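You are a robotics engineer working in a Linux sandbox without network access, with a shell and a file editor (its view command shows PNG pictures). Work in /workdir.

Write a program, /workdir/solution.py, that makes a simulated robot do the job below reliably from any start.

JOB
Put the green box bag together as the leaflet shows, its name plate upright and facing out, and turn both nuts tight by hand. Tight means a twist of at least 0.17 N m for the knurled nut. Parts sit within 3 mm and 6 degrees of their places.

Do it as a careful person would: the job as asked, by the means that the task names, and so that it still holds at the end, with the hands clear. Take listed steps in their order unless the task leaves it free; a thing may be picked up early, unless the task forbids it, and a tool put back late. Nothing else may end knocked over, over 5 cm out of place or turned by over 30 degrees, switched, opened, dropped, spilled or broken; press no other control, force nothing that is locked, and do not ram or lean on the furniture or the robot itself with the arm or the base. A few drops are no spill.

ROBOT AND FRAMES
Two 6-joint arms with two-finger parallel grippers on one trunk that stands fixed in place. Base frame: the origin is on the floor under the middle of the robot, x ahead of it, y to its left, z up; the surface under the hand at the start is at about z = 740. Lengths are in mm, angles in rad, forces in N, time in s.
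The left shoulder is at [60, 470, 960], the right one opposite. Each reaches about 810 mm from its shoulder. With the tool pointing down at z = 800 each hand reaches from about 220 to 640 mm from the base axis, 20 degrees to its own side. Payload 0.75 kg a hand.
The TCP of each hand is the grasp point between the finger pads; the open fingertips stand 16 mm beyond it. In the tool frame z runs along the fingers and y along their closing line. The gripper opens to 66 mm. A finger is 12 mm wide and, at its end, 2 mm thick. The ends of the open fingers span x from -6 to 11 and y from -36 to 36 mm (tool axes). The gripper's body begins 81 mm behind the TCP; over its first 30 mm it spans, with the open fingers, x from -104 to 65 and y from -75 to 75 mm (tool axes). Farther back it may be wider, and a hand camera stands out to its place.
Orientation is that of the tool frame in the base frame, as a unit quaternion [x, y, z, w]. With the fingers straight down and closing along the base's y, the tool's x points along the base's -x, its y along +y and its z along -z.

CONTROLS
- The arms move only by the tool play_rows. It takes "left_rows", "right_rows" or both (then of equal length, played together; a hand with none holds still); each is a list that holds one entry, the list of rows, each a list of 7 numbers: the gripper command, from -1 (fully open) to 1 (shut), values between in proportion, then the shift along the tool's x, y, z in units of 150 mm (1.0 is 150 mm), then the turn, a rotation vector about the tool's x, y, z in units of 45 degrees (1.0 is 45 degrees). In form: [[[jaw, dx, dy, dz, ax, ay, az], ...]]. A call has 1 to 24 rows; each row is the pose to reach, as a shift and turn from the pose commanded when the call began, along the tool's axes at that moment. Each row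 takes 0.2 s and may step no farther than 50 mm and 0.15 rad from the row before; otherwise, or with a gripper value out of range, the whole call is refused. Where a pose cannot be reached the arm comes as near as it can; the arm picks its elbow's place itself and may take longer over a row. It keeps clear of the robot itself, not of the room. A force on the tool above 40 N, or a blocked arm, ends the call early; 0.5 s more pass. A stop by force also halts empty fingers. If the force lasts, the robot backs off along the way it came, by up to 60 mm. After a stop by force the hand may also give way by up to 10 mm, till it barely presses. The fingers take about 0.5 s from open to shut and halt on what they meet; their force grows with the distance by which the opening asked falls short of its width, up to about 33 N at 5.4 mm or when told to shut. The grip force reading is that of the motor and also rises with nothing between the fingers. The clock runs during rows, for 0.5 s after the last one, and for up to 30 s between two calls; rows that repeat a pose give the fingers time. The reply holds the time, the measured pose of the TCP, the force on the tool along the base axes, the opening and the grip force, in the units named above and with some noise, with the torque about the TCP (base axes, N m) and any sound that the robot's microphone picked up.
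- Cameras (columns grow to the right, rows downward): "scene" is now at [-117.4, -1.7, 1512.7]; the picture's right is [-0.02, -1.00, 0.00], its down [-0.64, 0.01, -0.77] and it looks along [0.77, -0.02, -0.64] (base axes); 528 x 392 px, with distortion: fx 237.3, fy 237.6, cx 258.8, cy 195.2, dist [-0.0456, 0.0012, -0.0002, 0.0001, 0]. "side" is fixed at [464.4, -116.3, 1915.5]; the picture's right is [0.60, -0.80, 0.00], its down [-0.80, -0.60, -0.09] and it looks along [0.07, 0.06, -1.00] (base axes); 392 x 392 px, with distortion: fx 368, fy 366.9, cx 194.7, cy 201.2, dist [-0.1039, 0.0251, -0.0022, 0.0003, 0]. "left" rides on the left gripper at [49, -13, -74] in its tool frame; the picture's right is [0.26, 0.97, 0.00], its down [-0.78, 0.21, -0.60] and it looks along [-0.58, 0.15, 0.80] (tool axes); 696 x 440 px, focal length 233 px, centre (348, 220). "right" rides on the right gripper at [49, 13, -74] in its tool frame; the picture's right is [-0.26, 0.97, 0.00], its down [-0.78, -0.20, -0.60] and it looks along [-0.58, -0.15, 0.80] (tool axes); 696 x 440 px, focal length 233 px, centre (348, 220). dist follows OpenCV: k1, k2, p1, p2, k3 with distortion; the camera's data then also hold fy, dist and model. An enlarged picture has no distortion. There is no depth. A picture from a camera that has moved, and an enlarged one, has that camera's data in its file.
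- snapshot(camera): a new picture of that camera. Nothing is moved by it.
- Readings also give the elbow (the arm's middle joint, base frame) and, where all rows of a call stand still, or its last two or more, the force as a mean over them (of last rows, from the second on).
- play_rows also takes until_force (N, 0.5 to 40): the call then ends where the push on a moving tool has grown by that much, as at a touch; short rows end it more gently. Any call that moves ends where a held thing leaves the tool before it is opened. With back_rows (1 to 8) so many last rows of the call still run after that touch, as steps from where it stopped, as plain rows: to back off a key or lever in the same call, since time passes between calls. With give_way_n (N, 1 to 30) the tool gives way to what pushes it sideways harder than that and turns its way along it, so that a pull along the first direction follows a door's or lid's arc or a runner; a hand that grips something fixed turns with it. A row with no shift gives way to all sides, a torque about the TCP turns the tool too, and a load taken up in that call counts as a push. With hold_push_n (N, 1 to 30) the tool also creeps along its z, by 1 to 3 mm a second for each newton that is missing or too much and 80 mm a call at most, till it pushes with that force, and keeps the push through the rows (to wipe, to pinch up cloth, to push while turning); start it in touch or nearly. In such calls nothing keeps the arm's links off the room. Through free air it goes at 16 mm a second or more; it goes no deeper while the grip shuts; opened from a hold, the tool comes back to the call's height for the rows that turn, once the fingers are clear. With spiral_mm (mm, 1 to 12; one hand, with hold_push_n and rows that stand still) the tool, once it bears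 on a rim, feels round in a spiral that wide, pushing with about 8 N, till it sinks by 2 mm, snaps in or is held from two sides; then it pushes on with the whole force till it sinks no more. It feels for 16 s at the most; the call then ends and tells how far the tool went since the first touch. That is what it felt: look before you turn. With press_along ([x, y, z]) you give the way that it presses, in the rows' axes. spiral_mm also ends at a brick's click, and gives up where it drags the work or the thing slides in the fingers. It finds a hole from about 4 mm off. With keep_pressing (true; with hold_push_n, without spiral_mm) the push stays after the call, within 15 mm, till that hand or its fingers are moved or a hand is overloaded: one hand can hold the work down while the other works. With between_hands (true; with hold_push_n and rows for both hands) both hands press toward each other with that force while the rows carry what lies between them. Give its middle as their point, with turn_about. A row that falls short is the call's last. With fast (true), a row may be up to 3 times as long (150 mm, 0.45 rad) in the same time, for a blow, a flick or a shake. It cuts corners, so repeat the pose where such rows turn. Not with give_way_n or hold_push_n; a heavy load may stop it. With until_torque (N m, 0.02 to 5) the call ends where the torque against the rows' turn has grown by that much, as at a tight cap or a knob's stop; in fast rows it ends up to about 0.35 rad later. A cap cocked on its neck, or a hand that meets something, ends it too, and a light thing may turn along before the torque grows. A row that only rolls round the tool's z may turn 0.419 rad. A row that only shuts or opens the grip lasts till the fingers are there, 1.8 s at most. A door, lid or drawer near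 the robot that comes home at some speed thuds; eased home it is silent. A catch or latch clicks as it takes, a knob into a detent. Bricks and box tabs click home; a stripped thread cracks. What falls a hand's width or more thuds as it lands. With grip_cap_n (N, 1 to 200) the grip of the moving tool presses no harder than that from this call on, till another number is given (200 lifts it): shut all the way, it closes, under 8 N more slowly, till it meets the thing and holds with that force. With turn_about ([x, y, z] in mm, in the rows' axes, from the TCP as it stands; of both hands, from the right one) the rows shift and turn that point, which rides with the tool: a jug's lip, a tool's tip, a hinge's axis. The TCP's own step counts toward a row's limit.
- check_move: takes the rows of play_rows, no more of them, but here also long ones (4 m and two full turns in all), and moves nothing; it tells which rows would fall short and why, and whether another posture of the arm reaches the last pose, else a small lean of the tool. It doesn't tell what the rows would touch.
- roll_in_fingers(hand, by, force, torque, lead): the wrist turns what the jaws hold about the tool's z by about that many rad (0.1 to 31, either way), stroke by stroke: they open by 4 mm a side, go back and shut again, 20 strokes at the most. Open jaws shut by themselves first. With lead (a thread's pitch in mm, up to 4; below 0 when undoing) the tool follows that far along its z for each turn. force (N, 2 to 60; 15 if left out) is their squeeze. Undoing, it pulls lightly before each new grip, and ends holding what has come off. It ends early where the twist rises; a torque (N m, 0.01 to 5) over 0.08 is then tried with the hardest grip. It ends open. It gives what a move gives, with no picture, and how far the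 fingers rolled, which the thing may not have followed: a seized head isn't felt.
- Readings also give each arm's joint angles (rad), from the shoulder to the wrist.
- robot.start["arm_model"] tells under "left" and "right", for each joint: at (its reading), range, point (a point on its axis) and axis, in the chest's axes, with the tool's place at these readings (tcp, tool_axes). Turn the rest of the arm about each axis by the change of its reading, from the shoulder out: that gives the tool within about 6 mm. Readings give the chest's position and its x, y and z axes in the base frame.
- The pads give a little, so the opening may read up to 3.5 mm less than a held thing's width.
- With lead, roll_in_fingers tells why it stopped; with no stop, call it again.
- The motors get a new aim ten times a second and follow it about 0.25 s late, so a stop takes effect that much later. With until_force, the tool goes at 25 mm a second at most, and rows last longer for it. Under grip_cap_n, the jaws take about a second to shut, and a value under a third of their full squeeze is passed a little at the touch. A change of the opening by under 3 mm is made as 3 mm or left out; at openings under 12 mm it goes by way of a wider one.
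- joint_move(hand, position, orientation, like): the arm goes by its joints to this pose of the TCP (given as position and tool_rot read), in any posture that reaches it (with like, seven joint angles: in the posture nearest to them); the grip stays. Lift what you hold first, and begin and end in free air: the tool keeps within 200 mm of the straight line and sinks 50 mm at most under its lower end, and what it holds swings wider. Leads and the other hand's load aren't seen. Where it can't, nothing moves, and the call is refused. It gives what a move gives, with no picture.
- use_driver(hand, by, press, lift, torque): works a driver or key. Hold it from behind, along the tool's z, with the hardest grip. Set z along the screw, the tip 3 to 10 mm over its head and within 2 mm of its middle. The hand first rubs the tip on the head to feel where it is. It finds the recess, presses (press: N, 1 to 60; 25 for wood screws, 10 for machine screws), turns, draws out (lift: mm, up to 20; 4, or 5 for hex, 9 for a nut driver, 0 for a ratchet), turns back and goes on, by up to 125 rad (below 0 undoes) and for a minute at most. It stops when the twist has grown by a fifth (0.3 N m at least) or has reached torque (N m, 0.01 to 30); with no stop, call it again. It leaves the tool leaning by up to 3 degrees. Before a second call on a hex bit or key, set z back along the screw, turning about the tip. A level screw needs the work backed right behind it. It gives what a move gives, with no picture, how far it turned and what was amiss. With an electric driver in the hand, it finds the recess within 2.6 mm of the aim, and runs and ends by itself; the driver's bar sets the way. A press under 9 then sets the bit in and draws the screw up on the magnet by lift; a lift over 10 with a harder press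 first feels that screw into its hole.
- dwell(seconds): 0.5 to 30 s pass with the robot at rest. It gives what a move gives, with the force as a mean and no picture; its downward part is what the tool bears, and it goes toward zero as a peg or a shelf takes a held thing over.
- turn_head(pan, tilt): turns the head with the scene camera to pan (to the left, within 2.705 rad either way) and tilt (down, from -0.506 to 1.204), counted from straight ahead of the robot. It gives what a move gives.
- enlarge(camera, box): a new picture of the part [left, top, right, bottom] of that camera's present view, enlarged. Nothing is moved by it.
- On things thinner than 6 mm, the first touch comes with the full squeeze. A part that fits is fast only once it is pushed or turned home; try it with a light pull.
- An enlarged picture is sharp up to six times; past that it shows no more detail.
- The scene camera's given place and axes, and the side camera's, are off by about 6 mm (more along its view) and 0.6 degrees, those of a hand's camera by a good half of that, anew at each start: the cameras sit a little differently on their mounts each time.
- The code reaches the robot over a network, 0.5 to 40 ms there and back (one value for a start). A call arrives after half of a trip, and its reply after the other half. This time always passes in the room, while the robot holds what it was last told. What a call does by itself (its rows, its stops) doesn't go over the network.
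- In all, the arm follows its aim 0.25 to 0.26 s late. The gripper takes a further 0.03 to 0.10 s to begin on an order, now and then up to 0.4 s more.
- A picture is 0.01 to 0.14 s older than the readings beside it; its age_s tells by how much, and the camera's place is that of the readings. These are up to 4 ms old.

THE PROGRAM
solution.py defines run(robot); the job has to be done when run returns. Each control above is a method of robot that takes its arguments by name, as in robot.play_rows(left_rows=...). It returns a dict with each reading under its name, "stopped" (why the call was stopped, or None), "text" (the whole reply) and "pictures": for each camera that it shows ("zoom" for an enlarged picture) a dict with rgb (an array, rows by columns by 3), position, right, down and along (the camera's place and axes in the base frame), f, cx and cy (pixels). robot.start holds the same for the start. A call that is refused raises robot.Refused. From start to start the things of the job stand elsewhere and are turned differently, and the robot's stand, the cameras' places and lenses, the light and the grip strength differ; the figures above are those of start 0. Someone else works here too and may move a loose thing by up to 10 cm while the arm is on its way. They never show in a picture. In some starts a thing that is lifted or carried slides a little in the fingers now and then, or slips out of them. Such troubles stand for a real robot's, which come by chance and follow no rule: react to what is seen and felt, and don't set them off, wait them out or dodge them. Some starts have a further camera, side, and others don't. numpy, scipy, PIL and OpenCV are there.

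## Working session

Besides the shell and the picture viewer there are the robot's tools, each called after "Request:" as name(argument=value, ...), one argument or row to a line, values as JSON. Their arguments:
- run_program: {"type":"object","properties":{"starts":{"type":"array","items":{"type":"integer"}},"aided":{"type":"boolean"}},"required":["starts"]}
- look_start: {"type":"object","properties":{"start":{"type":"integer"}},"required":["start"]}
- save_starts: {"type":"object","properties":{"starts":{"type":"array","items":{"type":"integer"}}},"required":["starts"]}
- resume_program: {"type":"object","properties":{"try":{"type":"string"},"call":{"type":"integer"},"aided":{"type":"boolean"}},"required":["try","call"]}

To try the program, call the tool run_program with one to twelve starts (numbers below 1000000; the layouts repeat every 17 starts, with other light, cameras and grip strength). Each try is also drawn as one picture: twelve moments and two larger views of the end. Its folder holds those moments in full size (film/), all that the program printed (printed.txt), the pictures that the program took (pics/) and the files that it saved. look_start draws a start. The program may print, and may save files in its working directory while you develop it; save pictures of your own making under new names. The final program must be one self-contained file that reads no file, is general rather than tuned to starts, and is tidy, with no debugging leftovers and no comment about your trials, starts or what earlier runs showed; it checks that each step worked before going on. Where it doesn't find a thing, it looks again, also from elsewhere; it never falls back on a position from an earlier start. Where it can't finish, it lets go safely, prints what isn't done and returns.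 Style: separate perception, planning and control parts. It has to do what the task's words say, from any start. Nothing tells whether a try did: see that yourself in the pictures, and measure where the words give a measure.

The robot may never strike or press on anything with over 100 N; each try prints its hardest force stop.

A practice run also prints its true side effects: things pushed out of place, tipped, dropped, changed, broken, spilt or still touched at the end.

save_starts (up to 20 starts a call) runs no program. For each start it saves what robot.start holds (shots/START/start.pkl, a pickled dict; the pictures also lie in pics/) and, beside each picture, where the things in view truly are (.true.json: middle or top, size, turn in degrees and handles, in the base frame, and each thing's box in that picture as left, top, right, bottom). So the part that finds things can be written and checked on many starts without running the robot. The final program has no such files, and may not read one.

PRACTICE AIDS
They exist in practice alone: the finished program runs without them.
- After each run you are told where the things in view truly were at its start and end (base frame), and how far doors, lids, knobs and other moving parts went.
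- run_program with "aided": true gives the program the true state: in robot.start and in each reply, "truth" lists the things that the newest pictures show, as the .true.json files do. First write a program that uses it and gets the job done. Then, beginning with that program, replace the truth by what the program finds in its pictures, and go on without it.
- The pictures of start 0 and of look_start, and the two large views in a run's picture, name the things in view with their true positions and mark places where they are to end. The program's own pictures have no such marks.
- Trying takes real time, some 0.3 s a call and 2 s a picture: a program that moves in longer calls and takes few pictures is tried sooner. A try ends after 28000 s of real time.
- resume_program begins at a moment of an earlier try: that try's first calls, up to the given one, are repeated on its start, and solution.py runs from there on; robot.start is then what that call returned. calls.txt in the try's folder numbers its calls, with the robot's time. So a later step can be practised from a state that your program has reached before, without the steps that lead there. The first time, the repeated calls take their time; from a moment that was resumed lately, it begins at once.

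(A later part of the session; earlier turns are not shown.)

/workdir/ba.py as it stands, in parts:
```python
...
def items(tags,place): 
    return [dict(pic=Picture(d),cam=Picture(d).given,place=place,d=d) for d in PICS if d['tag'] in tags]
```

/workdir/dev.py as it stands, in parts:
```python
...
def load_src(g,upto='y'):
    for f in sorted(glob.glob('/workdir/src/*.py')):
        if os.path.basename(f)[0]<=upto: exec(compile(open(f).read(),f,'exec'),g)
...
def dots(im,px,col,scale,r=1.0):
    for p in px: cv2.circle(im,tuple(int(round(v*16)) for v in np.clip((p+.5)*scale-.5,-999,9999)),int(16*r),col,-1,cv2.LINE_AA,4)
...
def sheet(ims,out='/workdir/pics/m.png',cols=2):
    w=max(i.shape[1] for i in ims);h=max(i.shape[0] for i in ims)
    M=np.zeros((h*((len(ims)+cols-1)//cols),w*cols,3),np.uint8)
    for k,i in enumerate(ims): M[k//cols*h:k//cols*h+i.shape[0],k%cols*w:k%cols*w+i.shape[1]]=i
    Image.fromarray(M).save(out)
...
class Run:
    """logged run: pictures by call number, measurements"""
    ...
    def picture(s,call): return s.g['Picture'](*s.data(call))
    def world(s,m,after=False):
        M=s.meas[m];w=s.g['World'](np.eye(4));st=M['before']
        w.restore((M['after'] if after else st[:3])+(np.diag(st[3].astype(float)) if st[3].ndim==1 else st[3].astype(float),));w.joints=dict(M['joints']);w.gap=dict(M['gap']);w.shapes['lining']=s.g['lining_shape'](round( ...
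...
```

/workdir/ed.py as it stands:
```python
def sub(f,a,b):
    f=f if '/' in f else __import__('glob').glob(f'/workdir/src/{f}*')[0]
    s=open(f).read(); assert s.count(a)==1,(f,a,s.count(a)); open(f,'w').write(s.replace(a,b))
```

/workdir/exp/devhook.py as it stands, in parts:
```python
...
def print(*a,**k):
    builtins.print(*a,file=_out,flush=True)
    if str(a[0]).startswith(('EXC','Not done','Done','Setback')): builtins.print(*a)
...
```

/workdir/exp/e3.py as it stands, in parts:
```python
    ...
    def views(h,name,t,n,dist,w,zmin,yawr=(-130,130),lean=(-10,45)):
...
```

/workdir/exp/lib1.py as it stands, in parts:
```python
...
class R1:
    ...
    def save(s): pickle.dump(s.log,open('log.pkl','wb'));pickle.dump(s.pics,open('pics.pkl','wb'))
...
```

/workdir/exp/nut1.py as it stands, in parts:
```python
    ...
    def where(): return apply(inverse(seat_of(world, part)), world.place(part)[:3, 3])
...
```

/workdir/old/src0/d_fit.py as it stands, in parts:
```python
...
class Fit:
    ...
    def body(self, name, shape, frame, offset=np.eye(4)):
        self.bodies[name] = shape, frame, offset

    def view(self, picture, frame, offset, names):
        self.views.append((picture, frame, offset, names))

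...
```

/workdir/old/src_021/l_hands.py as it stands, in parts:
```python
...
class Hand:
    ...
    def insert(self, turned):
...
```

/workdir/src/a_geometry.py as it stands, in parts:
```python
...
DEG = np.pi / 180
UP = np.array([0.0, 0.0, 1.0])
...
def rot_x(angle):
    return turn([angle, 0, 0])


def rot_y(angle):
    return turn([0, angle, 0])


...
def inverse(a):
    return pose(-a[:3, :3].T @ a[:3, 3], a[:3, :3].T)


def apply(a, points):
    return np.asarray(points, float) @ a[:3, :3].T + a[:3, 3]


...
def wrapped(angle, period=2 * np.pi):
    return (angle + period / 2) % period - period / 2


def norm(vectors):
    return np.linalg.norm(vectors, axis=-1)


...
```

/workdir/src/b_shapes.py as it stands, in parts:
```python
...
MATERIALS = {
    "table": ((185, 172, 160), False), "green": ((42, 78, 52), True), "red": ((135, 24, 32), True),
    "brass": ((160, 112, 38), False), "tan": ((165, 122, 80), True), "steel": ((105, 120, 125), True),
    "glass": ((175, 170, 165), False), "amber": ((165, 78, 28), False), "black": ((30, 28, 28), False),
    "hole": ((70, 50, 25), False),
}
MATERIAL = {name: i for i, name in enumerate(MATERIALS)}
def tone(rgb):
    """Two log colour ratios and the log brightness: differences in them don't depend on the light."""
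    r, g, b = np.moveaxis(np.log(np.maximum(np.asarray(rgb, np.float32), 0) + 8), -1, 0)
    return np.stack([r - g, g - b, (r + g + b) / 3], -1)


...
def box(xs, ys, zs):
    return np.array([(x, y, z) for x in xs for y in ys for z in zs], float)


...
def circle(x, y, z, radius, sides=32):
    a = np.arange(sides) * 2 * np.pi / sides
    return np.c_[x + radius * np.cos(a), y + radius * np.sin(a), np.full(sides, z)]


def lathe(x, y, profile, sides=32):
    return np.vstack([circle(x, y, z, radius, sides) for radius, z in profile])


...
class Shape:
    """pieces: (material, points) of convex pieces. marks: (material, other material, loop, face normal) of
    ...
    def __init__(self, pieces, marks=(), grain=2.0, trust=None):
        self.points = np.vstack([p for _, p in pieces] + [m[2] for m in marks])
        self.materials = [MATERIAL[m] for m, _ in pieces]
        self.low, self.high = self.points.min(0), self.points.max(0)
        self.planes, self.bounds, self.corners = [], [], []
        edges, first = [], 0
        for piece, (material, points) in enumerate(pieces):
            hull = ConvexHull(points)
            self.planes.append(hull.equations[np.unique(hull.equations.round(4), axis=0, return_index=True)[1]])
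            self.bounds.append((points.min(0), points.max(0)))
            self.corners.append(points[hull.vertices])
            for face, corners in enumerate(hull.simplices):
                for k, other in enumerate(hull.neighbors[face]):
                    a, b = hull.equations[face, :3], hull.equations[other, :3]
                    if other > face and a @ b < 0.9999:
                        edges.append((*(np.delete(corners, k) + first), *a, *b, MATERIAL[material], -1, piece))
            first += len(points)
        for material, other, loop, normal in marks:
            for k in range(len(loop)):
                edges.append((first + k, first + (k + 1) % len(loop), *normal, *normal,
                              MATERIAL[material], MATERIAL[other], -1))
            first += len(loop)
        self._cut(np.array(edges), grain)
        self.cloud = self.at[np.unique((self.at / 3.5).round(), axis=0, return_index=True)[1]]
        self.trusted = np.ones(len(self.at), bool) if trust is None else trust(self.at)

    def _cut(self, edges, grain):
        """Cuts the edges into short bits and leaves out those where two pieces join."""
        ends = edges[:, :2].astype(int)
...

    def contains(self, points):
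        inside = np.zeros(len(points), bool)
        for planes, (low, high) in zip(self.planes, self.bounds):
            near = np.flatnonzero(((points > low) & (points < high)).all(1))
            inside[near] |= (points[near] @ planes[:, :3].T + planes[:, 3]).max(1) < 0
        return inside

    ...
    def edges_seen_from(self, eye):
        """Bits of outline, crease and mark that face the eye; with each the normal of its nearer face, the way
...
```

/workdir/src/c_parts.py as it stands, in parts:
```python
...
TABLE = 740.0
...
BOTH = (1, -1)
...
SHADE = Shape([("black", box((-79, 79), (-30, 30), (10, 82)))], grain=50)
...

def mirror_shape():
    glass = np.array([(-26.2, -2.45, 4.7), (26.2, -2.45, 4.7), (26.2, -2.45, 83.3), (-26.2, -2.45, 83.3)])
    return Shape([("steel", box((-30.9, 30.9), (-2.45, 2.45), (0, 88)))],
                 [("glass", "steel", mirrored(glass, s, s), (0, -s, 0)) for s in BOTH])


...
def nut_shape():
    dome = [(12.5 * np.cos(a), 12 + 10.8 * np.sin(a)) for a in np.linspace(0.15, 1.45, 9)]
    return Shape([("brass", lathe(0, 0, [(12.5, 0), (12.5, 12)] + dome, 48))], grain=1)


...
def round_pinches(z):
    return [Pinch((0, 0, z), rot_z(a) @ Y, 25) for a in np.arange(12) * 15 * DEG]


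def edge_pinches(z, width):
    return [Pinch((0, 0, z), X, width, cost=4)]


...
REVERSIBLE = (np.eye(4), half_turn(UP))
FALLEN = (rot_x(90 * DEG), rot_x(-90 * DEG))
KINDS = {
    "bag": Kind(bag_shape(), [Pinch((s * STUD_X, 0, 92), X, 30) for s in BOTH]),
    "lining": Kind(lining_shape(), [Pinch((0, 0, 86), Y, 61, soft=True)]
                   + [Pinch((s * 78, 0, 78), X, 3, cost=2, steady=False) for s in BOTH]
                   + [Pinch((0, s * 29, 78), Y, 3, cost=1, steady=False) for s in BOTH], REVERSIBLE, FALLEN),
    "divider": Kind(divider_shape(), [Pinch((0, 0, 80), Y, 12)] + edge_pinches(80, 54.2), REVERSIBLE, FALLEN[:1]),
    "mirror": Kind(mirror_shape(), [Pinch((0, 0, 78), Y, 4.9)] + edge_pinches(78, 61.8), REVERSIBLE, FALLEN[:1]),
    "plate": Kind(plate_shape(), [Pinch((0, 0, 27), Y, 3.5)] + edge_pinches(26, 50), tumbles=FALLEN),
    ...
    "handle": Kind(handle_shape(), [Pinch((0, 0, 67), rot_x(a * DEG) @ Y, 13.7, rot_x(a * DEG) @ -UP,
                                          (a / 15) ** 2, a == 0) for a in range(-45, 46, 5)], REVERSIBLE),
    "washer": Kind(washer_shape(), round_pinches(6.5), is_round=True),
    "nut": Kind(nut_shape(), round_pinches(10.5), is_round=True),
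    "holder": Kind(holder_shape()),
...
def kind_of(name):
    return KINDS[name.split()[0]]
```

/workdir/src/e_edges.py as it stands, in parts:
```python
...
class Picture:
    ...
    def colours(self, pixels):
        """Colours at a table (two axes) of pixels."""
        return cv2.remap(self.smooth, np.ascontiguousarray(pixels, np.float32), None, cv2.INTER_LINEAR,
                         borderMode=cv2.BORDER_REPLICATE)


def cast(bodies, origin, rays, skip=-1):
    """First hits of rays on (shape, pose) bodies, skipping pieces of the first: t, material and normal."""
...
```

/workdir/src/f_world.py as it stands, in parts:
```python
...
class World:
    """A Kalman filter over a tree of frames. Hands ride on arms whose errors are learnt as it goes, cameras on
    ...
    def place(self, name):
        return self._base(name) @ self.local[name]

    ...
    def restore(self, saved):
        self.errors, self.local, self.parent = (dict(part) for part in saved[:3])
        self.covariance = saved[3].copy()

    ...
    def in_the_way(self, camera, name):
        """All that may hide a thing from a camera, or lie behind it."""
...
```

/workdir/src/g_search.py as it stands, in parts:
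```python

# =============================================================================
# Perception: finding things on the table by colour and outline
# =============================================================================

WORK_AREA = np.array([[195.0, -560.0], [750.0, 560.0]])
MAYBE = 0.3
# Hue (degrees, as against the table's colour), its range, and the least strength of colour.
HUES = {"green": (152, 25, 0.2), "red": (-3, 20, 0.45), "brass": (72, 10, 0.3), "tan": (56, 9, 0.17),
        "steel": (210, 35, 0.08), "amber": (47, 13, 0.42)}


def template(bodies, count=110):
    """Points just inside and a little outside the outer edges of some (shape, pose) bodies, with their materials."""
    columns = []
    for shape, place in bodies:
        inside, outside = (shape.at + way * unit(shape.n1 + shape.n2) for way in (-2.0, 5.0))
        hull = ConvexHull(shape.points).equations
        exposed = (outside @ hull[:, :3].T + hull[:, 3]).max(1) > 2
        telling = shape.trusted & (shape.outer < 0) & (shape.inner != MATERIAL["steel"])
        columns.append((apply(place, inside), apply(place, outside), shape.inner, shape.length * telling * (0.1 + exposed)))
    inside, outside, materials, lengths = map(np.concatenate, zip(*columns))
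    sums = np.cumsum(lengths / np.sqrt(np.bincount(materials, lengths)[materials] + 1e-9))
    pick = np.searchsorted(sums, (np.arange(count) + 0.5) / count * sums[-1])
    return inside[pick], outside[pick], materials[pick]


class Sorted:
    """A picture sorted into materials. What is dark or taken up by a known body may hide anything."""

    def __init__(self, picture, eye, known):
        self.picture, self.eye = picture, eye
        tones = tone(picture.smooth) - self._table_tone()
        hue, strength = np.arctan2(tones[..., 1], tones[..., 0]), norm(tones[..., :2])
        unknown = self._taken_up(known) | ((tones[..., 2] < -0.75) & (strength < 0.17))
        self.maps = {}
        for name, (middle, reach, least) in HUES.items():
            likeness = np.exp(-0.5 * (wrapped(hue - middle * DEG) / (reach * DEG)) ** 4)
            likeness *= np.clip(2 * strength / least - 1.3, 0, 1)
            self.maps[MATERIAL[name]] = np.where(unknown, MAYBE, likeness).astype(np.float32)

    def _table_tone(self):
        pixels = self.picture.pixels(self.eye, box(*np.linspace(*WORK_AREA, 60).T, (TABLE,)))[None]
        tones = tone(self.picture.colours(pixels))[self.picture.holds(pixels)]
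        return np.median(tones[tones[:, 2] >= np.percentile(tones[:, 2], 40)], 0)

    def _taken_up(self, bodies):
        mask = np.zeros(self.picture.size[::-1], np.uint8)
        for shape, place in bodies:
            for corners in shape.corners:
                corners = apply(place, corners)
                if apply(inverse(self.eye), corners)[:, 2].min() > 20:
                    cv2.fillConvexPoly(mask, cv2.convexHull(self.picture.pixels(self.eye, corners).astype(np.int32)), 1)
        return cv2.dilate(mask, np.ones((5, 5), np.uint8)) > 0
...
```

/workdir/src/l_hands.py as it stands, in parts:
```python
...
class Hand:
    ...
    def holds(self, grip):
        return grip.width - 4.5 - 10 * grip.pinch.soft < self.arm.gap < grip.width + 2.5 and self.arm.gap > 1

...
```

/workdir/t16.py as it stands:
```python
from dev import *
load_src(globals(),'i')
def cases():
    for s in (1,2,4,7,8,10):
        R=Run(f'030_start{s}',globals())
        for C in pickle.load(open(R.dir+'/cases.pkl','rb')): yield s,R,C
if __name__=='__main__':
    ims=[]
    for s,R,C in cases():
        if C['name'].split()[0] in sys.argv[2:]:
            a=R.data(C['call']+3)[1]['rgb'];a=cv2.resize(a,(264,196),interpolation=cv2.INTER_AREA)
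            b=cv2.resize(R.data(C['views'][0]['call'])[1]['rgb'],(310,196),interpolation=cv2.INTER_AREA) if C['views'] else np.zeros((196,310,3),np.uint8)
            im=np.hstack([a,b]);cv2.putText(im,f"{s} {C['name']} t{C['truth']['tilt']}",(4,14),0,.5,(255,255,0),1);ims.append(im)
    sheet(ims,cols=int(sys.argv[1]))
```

```bash
cd /workdir
cat > t17.py <<'E'
from dev import *
load_src(globals(),'i')
import collections
S=collections.defaultdict(list);rng=np.random.default_rng(0)
for run in ['029_start0','029_start3','029_start6','029_start13']+[f'030_start{s}' for s in (1,2,4,7,8,10)]:
    R=Run(run,globals());ms=[k for k,M in enumerate(R.meas) if M['share']>0.75 and (run<'030' or M['call']<100)]
    ms=list({R.meas[k]['call']:k for k in ms}.values())
    for m in rng.choice(ms,min(len(ms),30 if run<'030' else 10),replace=False):
        w=R.world(m,True);p=R.picture(R.meas[m]['call']);eye=w.place(p.camera)
        u,v=np.meshgrid(np.arange(3,p.size[0],6),np.arange(3,p.size[1],6));px=np.dstack([u,v])
        rays=np.dstack([(px-p.centre)/p.f,np.ones(u.shape)]).reshape(-1,3)@eye[:3,:3].T
        t,mat,n=cast(w.in_the_way(p.camera,None),eye[:3,3],rays)
        hit=eye[:3,3]+rays*((TABLE-eye[2,3])/np.minimum(rays[:,2],-1e-6))[:,None]
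        ok=np.isfinite(t)|((hit[:,0]<750)&(abs(hit[:,1])<500)&(hit[:,0]>185))
        mat=np.where(ok,mat,99).reshape(u.shape).astype(np.uint8);pure=cv2.erode(mat,np.ones((3,3)))==cv2.dilate(mat,np.ones((3,3)))
        T=tone(p.colours(px));tb=T[(mat==0)&pure]
        if len(tb)<200: continue
        T=T-np.median(tb[tb[:,2]>=np.percentile(tb[:,2],40)],0)
        for k in set(mat.ravel())-{99}:
            x=T[(mat==k)&(pure|(k in(5,7)))]
            if len(x): S[k].append(x[rng.choice(len(x),min(len(x),60))])
pickle.dump({k:np.vstack(v) for k,v in S.items()},open('/tmp/tones.pkl','wb'))
im=np.full((700,1500,3),255,np.uint8)
cols={0:(150,150,150),1:(0,160,0),2:(255,0,0),3:(220,180,0),4:(160,100,200),5:(0,100,255),7:(255,120,0),8:(0,0,0)}
for k in (8,1,2,3,4,7,0,5):
    x=np.vstack(S[k]);x=x[rng.choice(len(x),2500)]
    for a in x:
        cv2.circle(im,(int(250+a[0]*280),int(500-a[1]*280)),1,cols[k],-1)
        cv2.circle(im,(int(900+norm(a[:2])*300),int(200-a[2]*180)),1,cols[k],-1)
    print(list(MATERIALS)[k],np.percentile(x,[10,50,90],axis=0).T.round(2).tolist(),np.percentile(np.degrees(np.arctan2(x[:,1],x[:,0])),[10,50,90]),np.percentile(norm(x[:,:2]),[10,50,90]))
Image.fromarray(im).save('pics/m.png')
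E
time python3 t17.py
```

```text
black [[-0.02, 0.04, 0.2], [-0.01, 0.05, 0.27], [-2.04, -1.38, -0.9]] [-58.61  46.97 126.59] [0.02 0.07 0.6 ]
green [[-0.48, -0.34, -0.07], [0.14, 0.21, 0.26], [-1.59, -1.23, -0.8]] [113.55 148.99 153.89] [0.2  0.4  0.55]
red [[0.61, 1.02, 1.2], [-0.06, -0.0, 0.13], [-1.83, -1.27, -0.81]] [-3.52 -0.17 11.42] [0.63 1.02 1.2 ]
brass [[0.12, 0.25, 0.3], [0.49, 0.77, 0.88], [-1.18, -0.64, -0.01]] [67.55 72.07 77.81] [0.51 0.8  0.93]
tan [[0.13, 0.2, 0.35], [0.26, 0.3, 0.46], [-1.53, -0.69, -0.15]] [50.59 57.4  64.11] [0.29 0.36 0.58]
amber [[0.31, 0.54, 0.62], [0.32, 0.75, 1.07], [-1.61, -1.07, -0.56]] [38.44 53.83 66.13] [0.52 0.91 1.23]
table [[-0.01, 0.0, 0.01], [-0.01, 0.0, 0.02], [-0.22, -0.03, 0.03]] [-136.05   29.19  120.8 ] [0.   0.01 0.02]
steel [[-0.11, -0.01, 0.18], [-0.06, 0.0, 0.29], [-1.12, -0.4, -0.1]] [-163.14   31.13  118.71] [0.02 0.1  0.35]
real	0m11.805s
user	0m15.772s
sys	0m0.184s
```

View /workdir/pics/m.png

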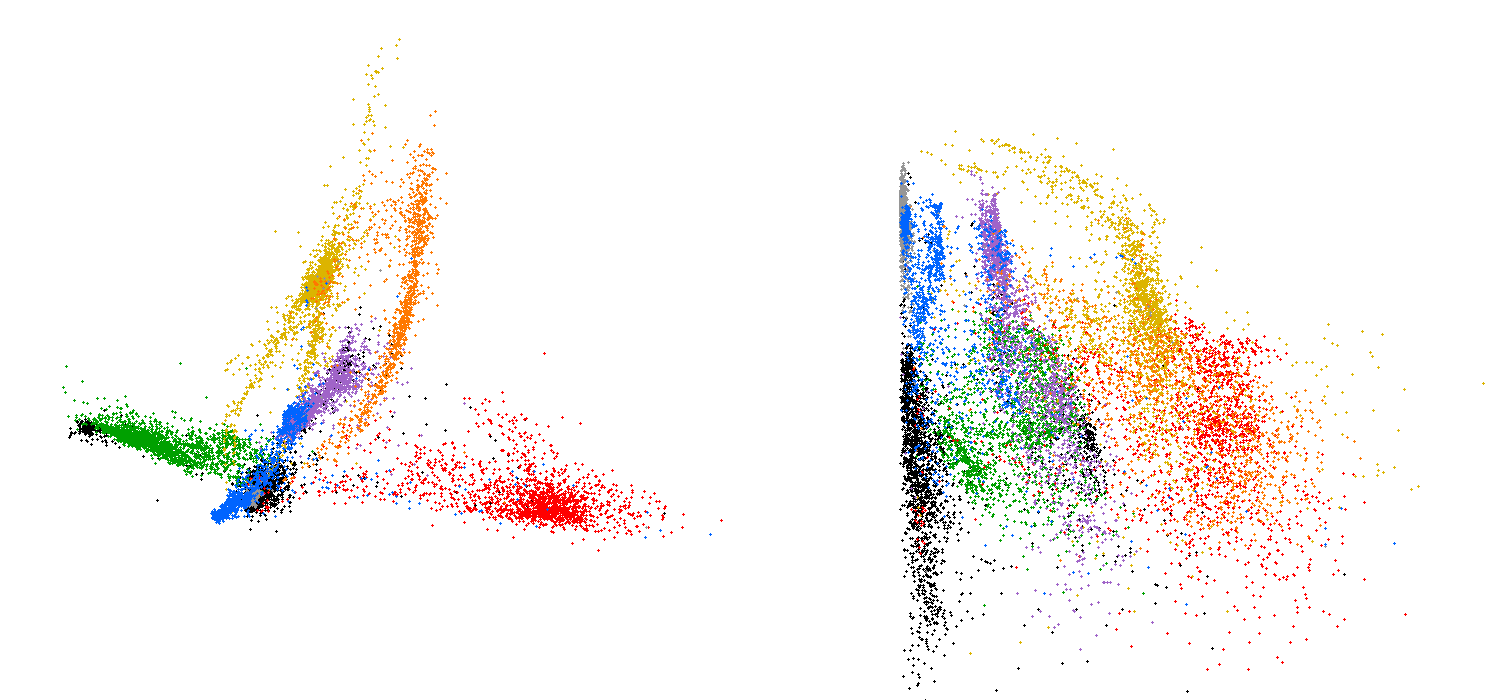

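```bash
cd /workdir && cat > /tmp/e.py <<'E'
from ed import sub
sub('g','''class Sorted:
    """A picture sorted into materials. What is dark or taken up by a known body may hide anything."""

    def __init__(self, picture, eye, known):
        self.picture, self.eye = picture, eye
        tones = tone(picture.smooth) - self._table_tone()
        hue, strength = np.arctan2(tones[..., 1], tones[..., 0]), norm(tones[..., :2])
        unknown = self._taken_up(known) | ((tones[..., 2] < -0.75) & (strength < 0.17))
        self.maps = {}
        for name, (middle, reach, least) in HUES.items():
            likeness = np.exp(-0.5 * (wrapped(hue - middle * DEG) / (reach * DEG)) ** 4)
            likeness *= np.clip(2 * strength / least - 1.3, 0, 1)
            self.maps[MATERIAL[name]] = np.where(unknown, MAYBE, likeness).astype(np.float32)

    def _table_tone(self):
        pixels = self.picture.pixels(self.eye, box(*np.linspace(*WORK_AREA, 60).T, (TABLE,)))[None]
        tones = tone(self.picture.colours(pixels))[self.picture.holds(pixels)]
        return np.median(tones[tones[:, 2] >= np.percentile(tones[:, 2], 40)], 0)
''','''def likenesses(tones, table_tones):
    """For each material, how much a picture's tones look like it, going by tones that are mostly the table's."""
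    tones = tones - np.median(table_tones[table_tones[:, 2] >= np.percentile(table_tones[:, 2], 40)], 0)
    hue, strength, dark = np.arctan2(tones[..., 1], tones[..., 0]), norm(tones[..., :2]), tones[..., 2] < -0.75
    maps = {name: np.exp(-0.5 * (wrapped(hue - middle * DEG) / (reach * DEG)) ** 4)
            * np.clip(2 * strength / least - 1.3, 0, 1) for name, (middle, reach, least) in HUES.items()}
    maps["brass"] = np.maximum(maps["brass"], (tones[..., 2] > -0.1) & (strength > 0.25) & (abs(hue - 1.6) < 0.45))
    maps |= {"table": np.exp(-(strength / 0.075) ** 4) * ~dark, "black": dark & (strength < 0.17)}
    return {MATERIAL[name]: values.astype(np.float32) for name, values in maps.items()}


class Sorted:
    """A picture sorted into materials. What is dark or taken up by a known body may hide anything."""

    def __init__(self, picture, eye, known):
        self.picture, self.eye = picture, eye
        table = picture.pixels(eye, box(*np.linspace(*WORK_AREA, 60).T, (TABLE,)))[None]
        maps = likenesses(tone(picture.smooth), tone(picture.colours(table))[picture.holds(table)])
        unknown = self._taken_up(known) | (maps[MATERIAL["black"]] > 0)
        self.maps = {material: np.where(unknown, np.float32(MAYBE), values) for material, values in maps.items()}
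''')
sub('b','''        self.trusted = np.ones(len(self.at), bool) if trust is None else trust(self.at)
''','''        self.trusted = np.ones(len(self.at), bool) if trust is None else trust(self.at)
        self.middle = (self.low + self.high) / 2
        self.hull = self.points[ConvexHull(self.points).vertices]
''')
sub('b','''    def contains(self, points):''','''    def skin(self, count):
        """Points spread evenly over the faces that look out into the open, with their normals and materials."""
        hulls = [ConvexHull(corners) for corners in self.corners]
        faces = np.vstack([hull.points[hull.simplices] for hull in hulls])
        normals = np.vstack([hull.equations[:, :3] for hull in hulls])
        materials = np.repeat(self.materials, [len(hull.simplices) for hull in hulls])
        areas = norm(np.cross(faces[:, 1] - faces[:, 0], faces[:, 2] - faces[:, 0]))
        rng = np.random.default_rng(0)
        face = rng.choice(len(faces), 30 * count, p=areas / areas.sum())
        points = np.sum(faces[face] * rng.dirichlet(np.ones(3), len(face))[..., None], 1)
        shut_in = np.any([self.contains(points + way * normals[face]) for way in (0.3, *range(2, 160, 2))], 0)
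        gaps, picked = np.where(shut_in, -1, 1e9), []
        for _ in range(count):
            picked.append(gaps.argmax())
            gaps = np.minimum(gaps, norm(points - points[picked[-1]]) + 20 * norm(normals[face] - normals[face[picked[-1]]]))
        return points[picked], normals[face[picked]], materials[face[picked]]

    def contains(self, points):''')
open('src/g_search.py','a').write('''

# =============================================================================
# Perception: finding a part that may lie anyhow
# =============================================================================

class Evidence:
    """Where a picture shows each material and the known things don't account for it (up to 1), and where they do
    account for what it shows (down to -1)."""

    STEP = 2

    def __init__(self, picture, world):
        self.picture, self.eye = picture, world.place(picture.camera)
        grid = np.dstack(np.meshgrid(*(np.arange(0, n, self.STEP) for n in picture.size)))
        self.rays = np.dstack([(grid - picture.centre) / picture.f, np.ones(grid.shape[:2])]) @ self.eye[:3, :3].T
        origin, bodies = self.eye[:3, 3], [body for body in world.in_the_way(picture.camera, None) if body[0] is not SHADE]
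        depth, expected = (a.reshape(grid.shape[:2]) for a in cast(bodies, origin, self.rays.reshape(-1, 3))[:2])
        to_table = (TABLE - origin[2]) / np.minimum(self.rays[..., 2], -1e-3)
        spots = (origin + self.rays * to_table[..., None])[..., :2]
        bare = np.isinf(depth) & ((spots > WORK_AREA[0] - 20) & (spots < WORK_AREA[1])).all(-1)
        self.depth = np.minimum(depth, to_table).astype(np.float32)
        self.scale = picture.f / self.STEP / np.median(to_table)
        tones = tone(picture.colours(grid))
        maps = likenesses(tones, tones[bare] if bare.sum() > 300 else tones.reshape(-1, 3))
        looks = maps | {MATERIAL["steel"]: 1.0}
        known = np.max([self._spread(expected == m, 2.5) * looks[m] for m in np.unique(expected)], 0)
        maps[MATERIAL["glass"]] = np.maximum(known, 0.4)
        sharp = np.array([(maps.get(m, known) - known) * (bare | np.isfinite(depth)) for m in MATERIAL.values()])
        sharp = np.array([np.minimum(values, cv2.medianBlur(values, 3)) for values in sharp.astype(np.float32)])
        self.maps = {reach: np.array([cv2.GaussianBlur(self._spread(values, reach), (0, 0), max(reach * self.scale, 0.6))
                                      for values in sharp]) for reach in (3.0, 1.2, 0.0)}

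    def _spread(self, values, reach):
        size = 2 * round(reach * self.scale) + 1
        return cv2.dilate(values.astype(np.float32), cv2.getStructuringElement(cv2.MORPH_ELLIPSE, (size, size)))

    def score(self, places, skin, reach):
        """How well some poses of a skin cover what is unaccounted for; about 1 if all of it is in plain view."""
        points, normals, materials = skin
        seen = (inverse(self.eye) @ places).astype(np.float32)
        at = points.astype(np.float32) @ seen[:, :3, :3].transpose(0, 2, 1) + seen[:, None, :3, 3]
        facing = -np.einsum("npk,npk->np", normals.astype(np.float32) @ seen[:, :3, :3].transpose(0, 2, 1), at) / norm(at)
        depth, (rows, columns) = np.maximum(at[..., 2], 1), self.depth.shape
        u, v = ((at[..., k] / depth * self.picture.f + self.picture.centre[k]) / self.STEP + 0.5 for k in (0, 1))
        inside = (u > 0) & (u < columns) & (v > 0) & (v < rows) & (depth > 20)
        cell = np.where(inside, v.astype(int) * columns + u.astype(int), 0)
        values = self.maps[reach].reshape(len(MATERIAL), -1)[materials, cell]
        return 4 * np.mean(values * np.maximum(facing, 0) * (inside & (depth < self.depth.ravel()[cell] + 6)), 1)


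@lru_cache(None)
def skin_of(kind):
    points, normals, materials = kind.shape.skin(260 if kind is KINDS["mirror"] else 160)
    if kind is KINDS["mirror"]:
        materials = np.where((np.abs(points - kind.shape.middle)[:, ::2] < GLASS).all(1), MATERIAL["glass"], materials)
    return points, normals, materials


def on_table(shape, places, height=0.0):
    """The poses raised or lowered until the shape's lowest point is at a height over the table."""
    places = places.copy()
    places[..., 2, 3] = TABLE + height - (places[..., 2, :3] @ shape.hull.T).min(-1)
    return places


def height_of(shape, places):
    return places[..., 2, 3] - on_table(shape, places)[..., 2, 3]


class PoseSearch:
    """Tries a part in all poses against the evidence of some pictures, not far from where it was last known."""

    def __init__(self, name, views, near):
        self.kind, self.views, self.near = kind_of(name), views, near
        self.shape, self.skin, self.rng = self.kind.shape, skin_of(self.kind), np.random.default_rng(0)

    def middles(self, places):
        return places[..., :3, :3] @ self.shape.middle + places[..., :3, 3]

    def score(self, places, reach=0.0):
        flat = places.reshape(-1, 4, 4)
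        total = np.concatenate([sum(view.score(part, self.skin, reach) for view in self.views)
                                for part in np.array_split(flat, len(flat) // 2000 + 1)])
        far = np.maximum(norm((self.middles(flat) - self.near)[:, :2]) - 150, 0)
        return (total - far / 2000 - np.minimum(height_of(self.shape, flat), 30) / 200).reshape(places.shape[:-2])

    def _seeds(self, view, count):
        """Poses that put some point of the part on a telling pixel; most of them rest on the table."""
        rng, (points, _, materials) = self.rng, self.skin
        material = np.bincount(materials[materials != MATERIAL["glass"]]).argmax()
        chances = np.maximum(view.maps[0.0][material] - 0.2, 1e-9).ravel().astype(float)
        rays = view.rays.reshape(-1, 3)[rng.choice(len(chances), count, p=chances / chances.sum())]
        tilts = rng.normal(size=(count, 3)) * rng.choice([0, 0, 0.15, 0.4, 2], count)[:, None]
        places = np.array(self.kind.rests)[rng.integers(len(self.kind.rests), size=count)]
        places[:, :3, :3] = (Rotation.from_rotvec(np.outer(rng.uniform(0, 2 * np.pi, count), UP))
                             * Rotation.from_rotvec(tilts)).as_matrix() @ places[:, :3, :3]
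        places = on_table(self.shape, places, rng.uniform(0, 125, count) * (rng.random(count) < 0.25))
        offsets = np.einsum("nij,nj->ni", places[:, :3, :3], rng.choice(points[materials == material], count))
        ways = (places[:, 2, 3] + offsets[:, 2] - view.eye[2, 3]) / np.minimum(rays[:, 2], -1e-3)
        places[:, :3, 3] = view.eye[:3, 3] + rays * ways[:, None] - offsets
        return places

    def _distinct(self, places, most, reach, apart):
        """The best of the poses that differ from each other by more than some mm."""
        places = places[np.argsort(-self.score(places, reach))[:1500]]
        axis = np.outer((0, 1), self.shape.high * UP)
        marks = axis if self.kind.is_round else box(*zip(self.shape.low, self.shape.high))
        outline = np.array([(places @ alike)[:, :3] @ np.c_[marks, np.ones(len(marks))].T for alike in self.kind.alike])
        left, picked = np.ones(len(places), bool), []
        while left.any() and len(picked) < most:
            picked.append(left.argmax())
            left &= np.linalg.norm(outline - outline[0, picked[-1]], axis=2).max(2).min(0) > apart
        return places[picked]

    def climb(self, places, reach, size, rounds, level=False):
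        """Improves each pose by random steps of about a size (mm) that shrink; level: only along the table."""
        ways = np.r_[1, 1, 1 - level, np.r_[1 - level, 1 - level, 1] / np.clip(self.shape.high[0], 8, 45)]
        for size in size * np.geomspace(1, 0.4, rounds):
            steps = self.rng.normal(size=(len(places), 36, 6)) * size * ways * (self.rng.random((len(places), 36, 6)) < 0.6)
            steps[:, 0] = 0
            trials = np.repeat(places[:, None], 36, 1)
            turns = Rotation.from_rotvec(steps[..., 3:].reshape(-1, 3)).as_matrix().reshape(-1, 36, 3, 3)
            trials[..., :3, :3] = turns @ trials[..., :3, :3]
            trials[..., :3, 3] += self.middles(places)[:, None] + steps[..., :3] - self.middles(trials)
            trials = on_table(self.shape, trials, np.maximum(height_of(self.shape, trials), 0))
            places = trials[np.arange(len(places)), self.score(trials, reach).argmax(1)]
        return places

    def best(self, most=4):
        """The poses that fit best, however the part may be supported."""
        size = min(norm(self.shape.high - self.shape.low) / 14, 8)
        places = np.vstack([self._seeds(view, 16000 // len(self.views)) for view in self.views])
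        places = self.climb(self._distinct(places, 50, 3.0, 2 * size), 3.0, size, 7)
        places = self.climb(self._distinct(places, 20, 1.2, 1.5 * size), 1.2, size / 2, 9)
        places = self.climb(self._distinct(places, 10, 0.0, size), 0.0, size / 4, 12)
        return self._distinct(places, most, 0.0, 1.5 * size)
''')
sub('c','''def mirror_shape():
    glass = np.array([(-26.2, -2.45, 4.7), (26.2, -2.45, 4.7), (26.2, -2.45, 83.3), (-26.2, -2.45, 83.3)])
''','''GLASS = np.array([26.2, 39.3])


def mirror_shape():
    glass = np.array([(x * GLASS[0], -2.45, 44 + z * GLASS[1]) for x, z in ((-1, -1), (1, -1), (1, 1), (-1, 1))])
''')
sub('c','''    return Shape([("brass", lathe(0, 0, [(12.5, 0), (12.5, 12)] + dome, 48))], grain=1)''',
'''    return Shape([("brass", lathe(0, 0, [(12.5, 0), (12.5, 12)] + dome, 48))],
                 [("hole", "brass", circle(0, 0, 0, 4.2, 24)[::-1], -UP)], grain=1)''')
sub('c','''FALLEN = (rot_x(90 * DEG), rot_x(-90 * DEG))
''','''FALLEN = (rot_x(90 * DEG), rot_x(-90 * DEG))
ON_END, TOPSY = rot_y(90 * DEG), rot_x(180 * DEG)
''')
sub('c','''steady=False) for s in BOTH], REVERSIBLE, FALLEN),''','''steady=False) for s in BOTH], REVERSIBLE, (FALLEN[0], ON_END, TOPSY)),''')
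sub('c','''edge_pinches(80, 54.2), REVERSIBLE, FALLEN[:1]),''','''edge_pinches(80, 54.2), REVERSIBLE, (FALLEN[0], ON_END)),''')
sub('c','''edge_pinches(78, 61.8), REVERSIBLE, FALLEN[:1]),''','''edge_pinches(78, 61.8), REVERSIBLE, (FALLEN[0], ON_END)),''')
sub('c','''for a in range(-45, 46, 5)], REVERSIBLE),''','''for a in range(-45, 46, 5)], REVERSIBLE, (rot_x(96 * DEG),)),''')
sub('c','''round_pinches(6.5), is_round=True),''','''round_pinches(6.5), tumbles=FALLEN[:1], is_round=True),''')
sub('c','''round_pinches(10.5), is_round=True),''','''round_pinches(10.5), tumbles=(rot_x(86 * DEG), rot_x(163 * DEG)), is_round=True),''')
E
PYTHONPATH=. python3 /tmp/e.py
cat > t18.py <<'E'
from t16 import *
def setup(R,C):
    w=World(np.eye(4));w.restore(C['snap']);views=[];pics=[]
    w.joints=dict(C['joints']);w.gap=dict(C['gap'])
    for c in (1,2,3):
        p=R.picture(C['call']+c);p.joints,p.gap=dict(w.joints),dict(w.gap);views.append(Evidence(p,w))
    for V in C['views']:
        w.joints=dict(V['joints']);w.gap=dict(V['gap']);p=R.picture(V['call']);p.joints,p.gap=dict(w.joints),dict(w.gap);views.append(Evidence(p,w))
    return w,views
def draw(view,shape,place,size=(264,196)):
    p=view.picture;im=np.clip(p.smooth,0,255).astype(np.uint8).copy()
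    idx=shape.edges_seen_from(apply(inverse(place),view.eye[:3,3]))[0];px=p.pixels(view.eye,apply(place,shape.at[idx]))
    c=(px.min(0)+px.max(0))/2;r=max((px.max(0)-px.min(0)).max()*0.65,25);sc=size[1]/2/r
    M=np.array([[sc,0,size[1]/2-sc*c[0]],[0,sc,size[1]/2-sc*c[1]]]);im=cv2.warpAffine(im,M,(size[1],size[1]),flags=cv2.INTER_CUBIC)
    dots(im,px[::2]*sc+M[:,2],(0,255,255),1,0.6);return im
if __name__=='__main__':
    ims=[]
    for s,R,C in cases():
        if C['name'].split()[0] not in sys.argv[2:]: continue
        t=time.time();w,views=setup(R,C);t1=time.time()
        S=PoseSearch(C['name'],views[2:],C['at'][:3,3]);B=S.best();P=B[0]
        err=S.middles(P)-C['truth']['centre']
        print(s,C['name'],S.score(B),'err',err.round(0),'tilt',round(np.degrees(np.arccos(P[2,2]))),C['truth']['tilt'],f'{t1-t:.1f} {time.time()-t1:.1f}s')
        im=np.hstack([draw(v,S.shape,P) for v in (views[2],views[-1])]);cv2.putText(im,f"{s} {C['name']}",(4,14),0,.5,(255,255,0),1);ims.append(im)
    sheet(ims,cols=int(sys.argv[1]))
E
python3 t18.py 4 mirror plate divider
```

```text
1 mirror [0.31 0.31 0.25 0.22] err [20. -6.  3.] tilt 82 90 1.6 1.2s
1 plate [1.25 1.16 1.08 1.06] err [ 9. -7. -4.] tilt 177 0 1.5 0.6s
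1 divider 1 [1.66 1.61 1.54 1.48] err [ 4. -5.  6.] tilt 89 90 1.8 0.8s
1 divider 2 [2.49 2.47 1.85 1.76] err [ 8. -5.  1.] tilt 89 90 1.7 0.7s
2 mirror [0.13 0.13 0.13 0.12] err [36. 16. -3.] tilt 29 6 1.9 1.1s
2 plate [1.09 1.02 1.02 0.94] err [11.  7. -3.] tilt 174 1 1.6 0.7s
2 divider 1 [2.52 2.51 1.92 1.84] err [10.  7. -0.] tilt 90 90 1.8 0.6s
4 mirror [0.13 0.12 0.1  0.1 ] err [-3.  7. -4.] tilt 6 4 1.8 1.0s
4 plate [0.65 0.64 0.62 0.58] err [-11.   5.  -2.] tilt 15 7 1.7 0.6s
4 divider 1 [2.2  2.19 1.96 1.78] err [-9.  6.  1.] tilt 89 90 1.6 0.6s
4 divider 2 [2.45 2.44 2.43 2.4 ] err [-5.  7. -7.] tilt 93 90 1.6 0.6s
7 divider 1 [2.29 2.27 1.69 1.68] err [ 4. -4.  2.] tilt 91 90 1.5 0.6s
7 divider 2 [1.68 1.65 0.71] err [ 4. -4.  1.] tilt 90 90 1.5 0.5s
8 mirror [0.17 0.14 0.13 0.05] err [32. 12. -7.] tilt 155 0 1.9 1.1s
8 plate [1.74 1.74 1.68 1.68] err [ 6.  6. -3.] tilt 120 58 1.7 0.6s
8 divider 1 [2.06 2.01 1.97 1.52] err [4. 7. 8.] tilt 89 90 1.7 0.7s
8 divider 2 [2.05 2.02 2.01 1.92] err [5. 7. 8.] tilt 87 90 1.7 0.7s
10 mirror [0.93 0.9  0.65 0.64] err [ 9. -7.  1.] tilt 108 106 1.7 0.9s
10 plate [1.41 1.32 1.24 1.23] err [11. -6. -2.] tilt 172 1 1.5 0.6s
10 divider 1 [2.34 2.25 1.72 1.7 ] err [12. -8. -3.] tilt 91 84 1.5 0.5s
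10 divider 2 [2.   1.93 1.8  1.75] err [ 7. -7.  1.] tilt 90 90 1.4 0.6s
```

View /workdir/pics/m.png

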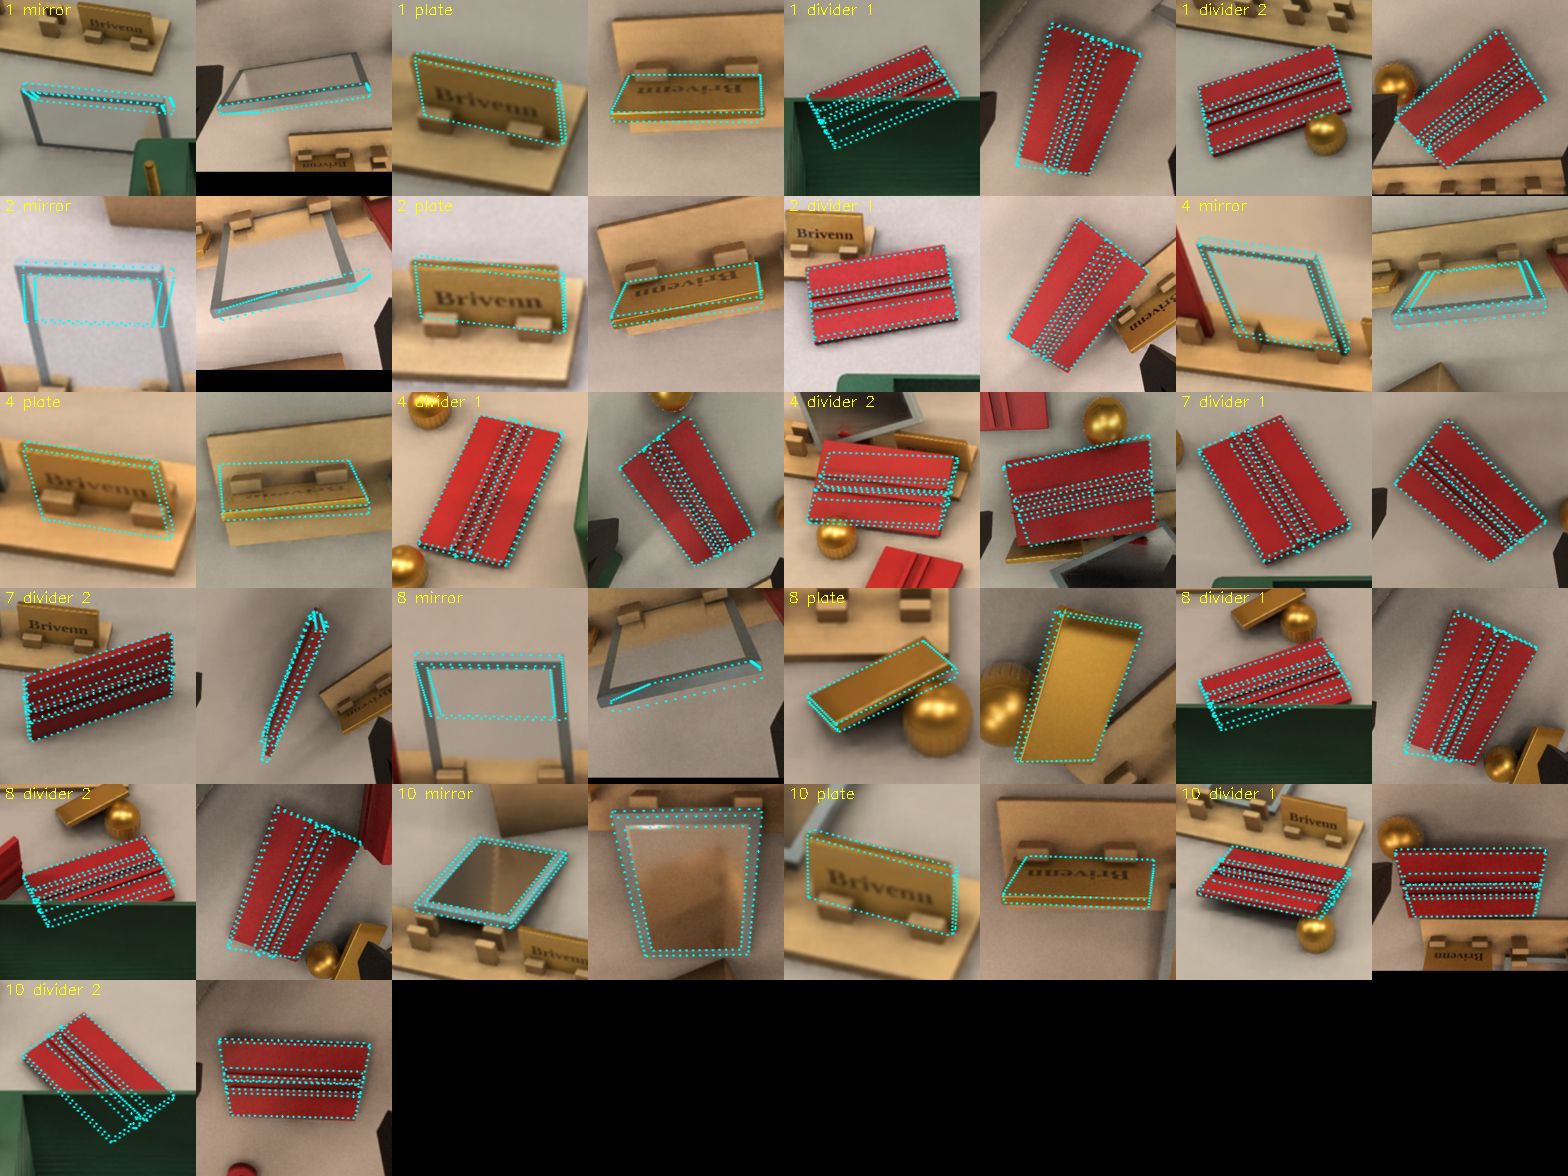

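```bash
cd /workdir && cat > /tmp/t.py <<'E'
import sys;sys.path.insert(0,'/workdir')
from t18 import *
ims=[]
for s,R,C in cases():
    if C['name']!='mirror': continue
    for p in (R.picture(C['call']+3),R.picture(C['views'][0]['call'])):
        T=tone(cv2.GaussianBlur(p.smooth,(0,0),0.8));t=T.reshape(-1,3);T=T-np.median(t[(t[:,2]>=np.percentile(t[:,2],40))&(t[:,1]<np.percentile(t[:,1],50))],0)
        b=-(0.88*T[...,0]+0.47*T[...,1]);a=np.clip(128+b*1000,0,255).astype(np.uint8)
        ims.append(cv2.resize(cv2.applyColorMap(a,cv2.COLORMAP_JET)[...,::-1],(380,260),interpolation=cv2.INTER_AREA))
sheet(ims,cols=4)
E
python3 /tmp/t.py
```

```text
(no output)
```

View /workdir/pics/m.png

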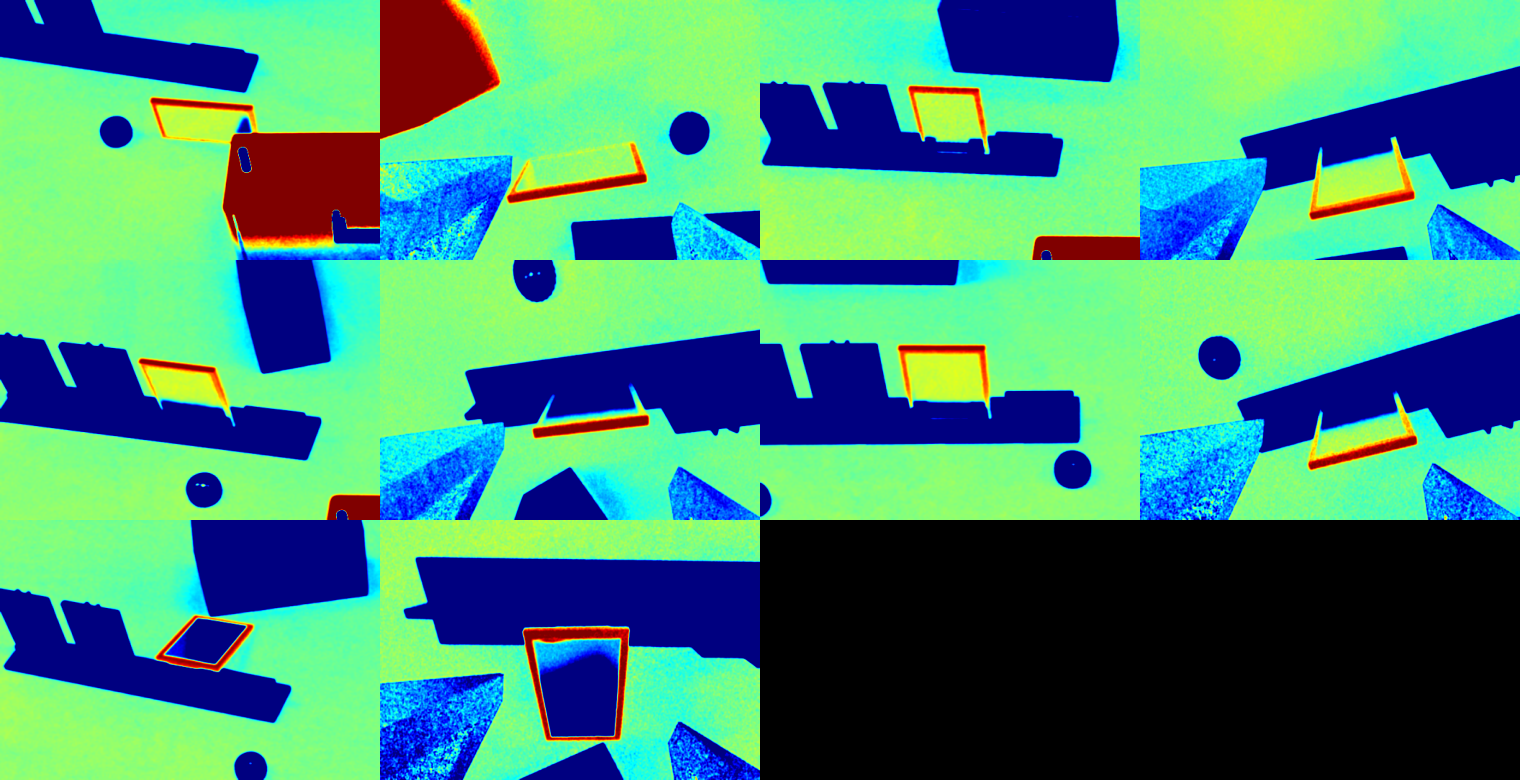

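```bash
cd /workdir && cat > /tmp/t.py <<'E'
import sys;sys.path.insert(0,'/workdir')
from t18 import *
ims=[]
for s,R,C in cases():
    if (s,C['name']) not in ((1,'divider 2'),(4,'divider 1'),(7,'divider 1'),(10,'divider 2')): continue
    w,views=setup(R,C);P=PoseSearch(C['name'],views[2:],C['at'][:3,3]).best()[0]
    v=views[-1];sgn=np.sign(apply(inverse(P),v.eye[:3,3])[1])
    z,x=np.meshgrid(np.arange(-8,98,1/8),np.arange(-14,14,1/8))
    px=v.picture.pixels(v.eye,apply(P,np.dstack([x,np.full(x.shape,sgn*4),z])))
    ims.append(np.clip(v.picture.colours(px)*1.4,0,255).astype(np.uint8))
sheet(ims,cols=2)
E
python3 /tmp/t.py
```

```text
(no output)
```

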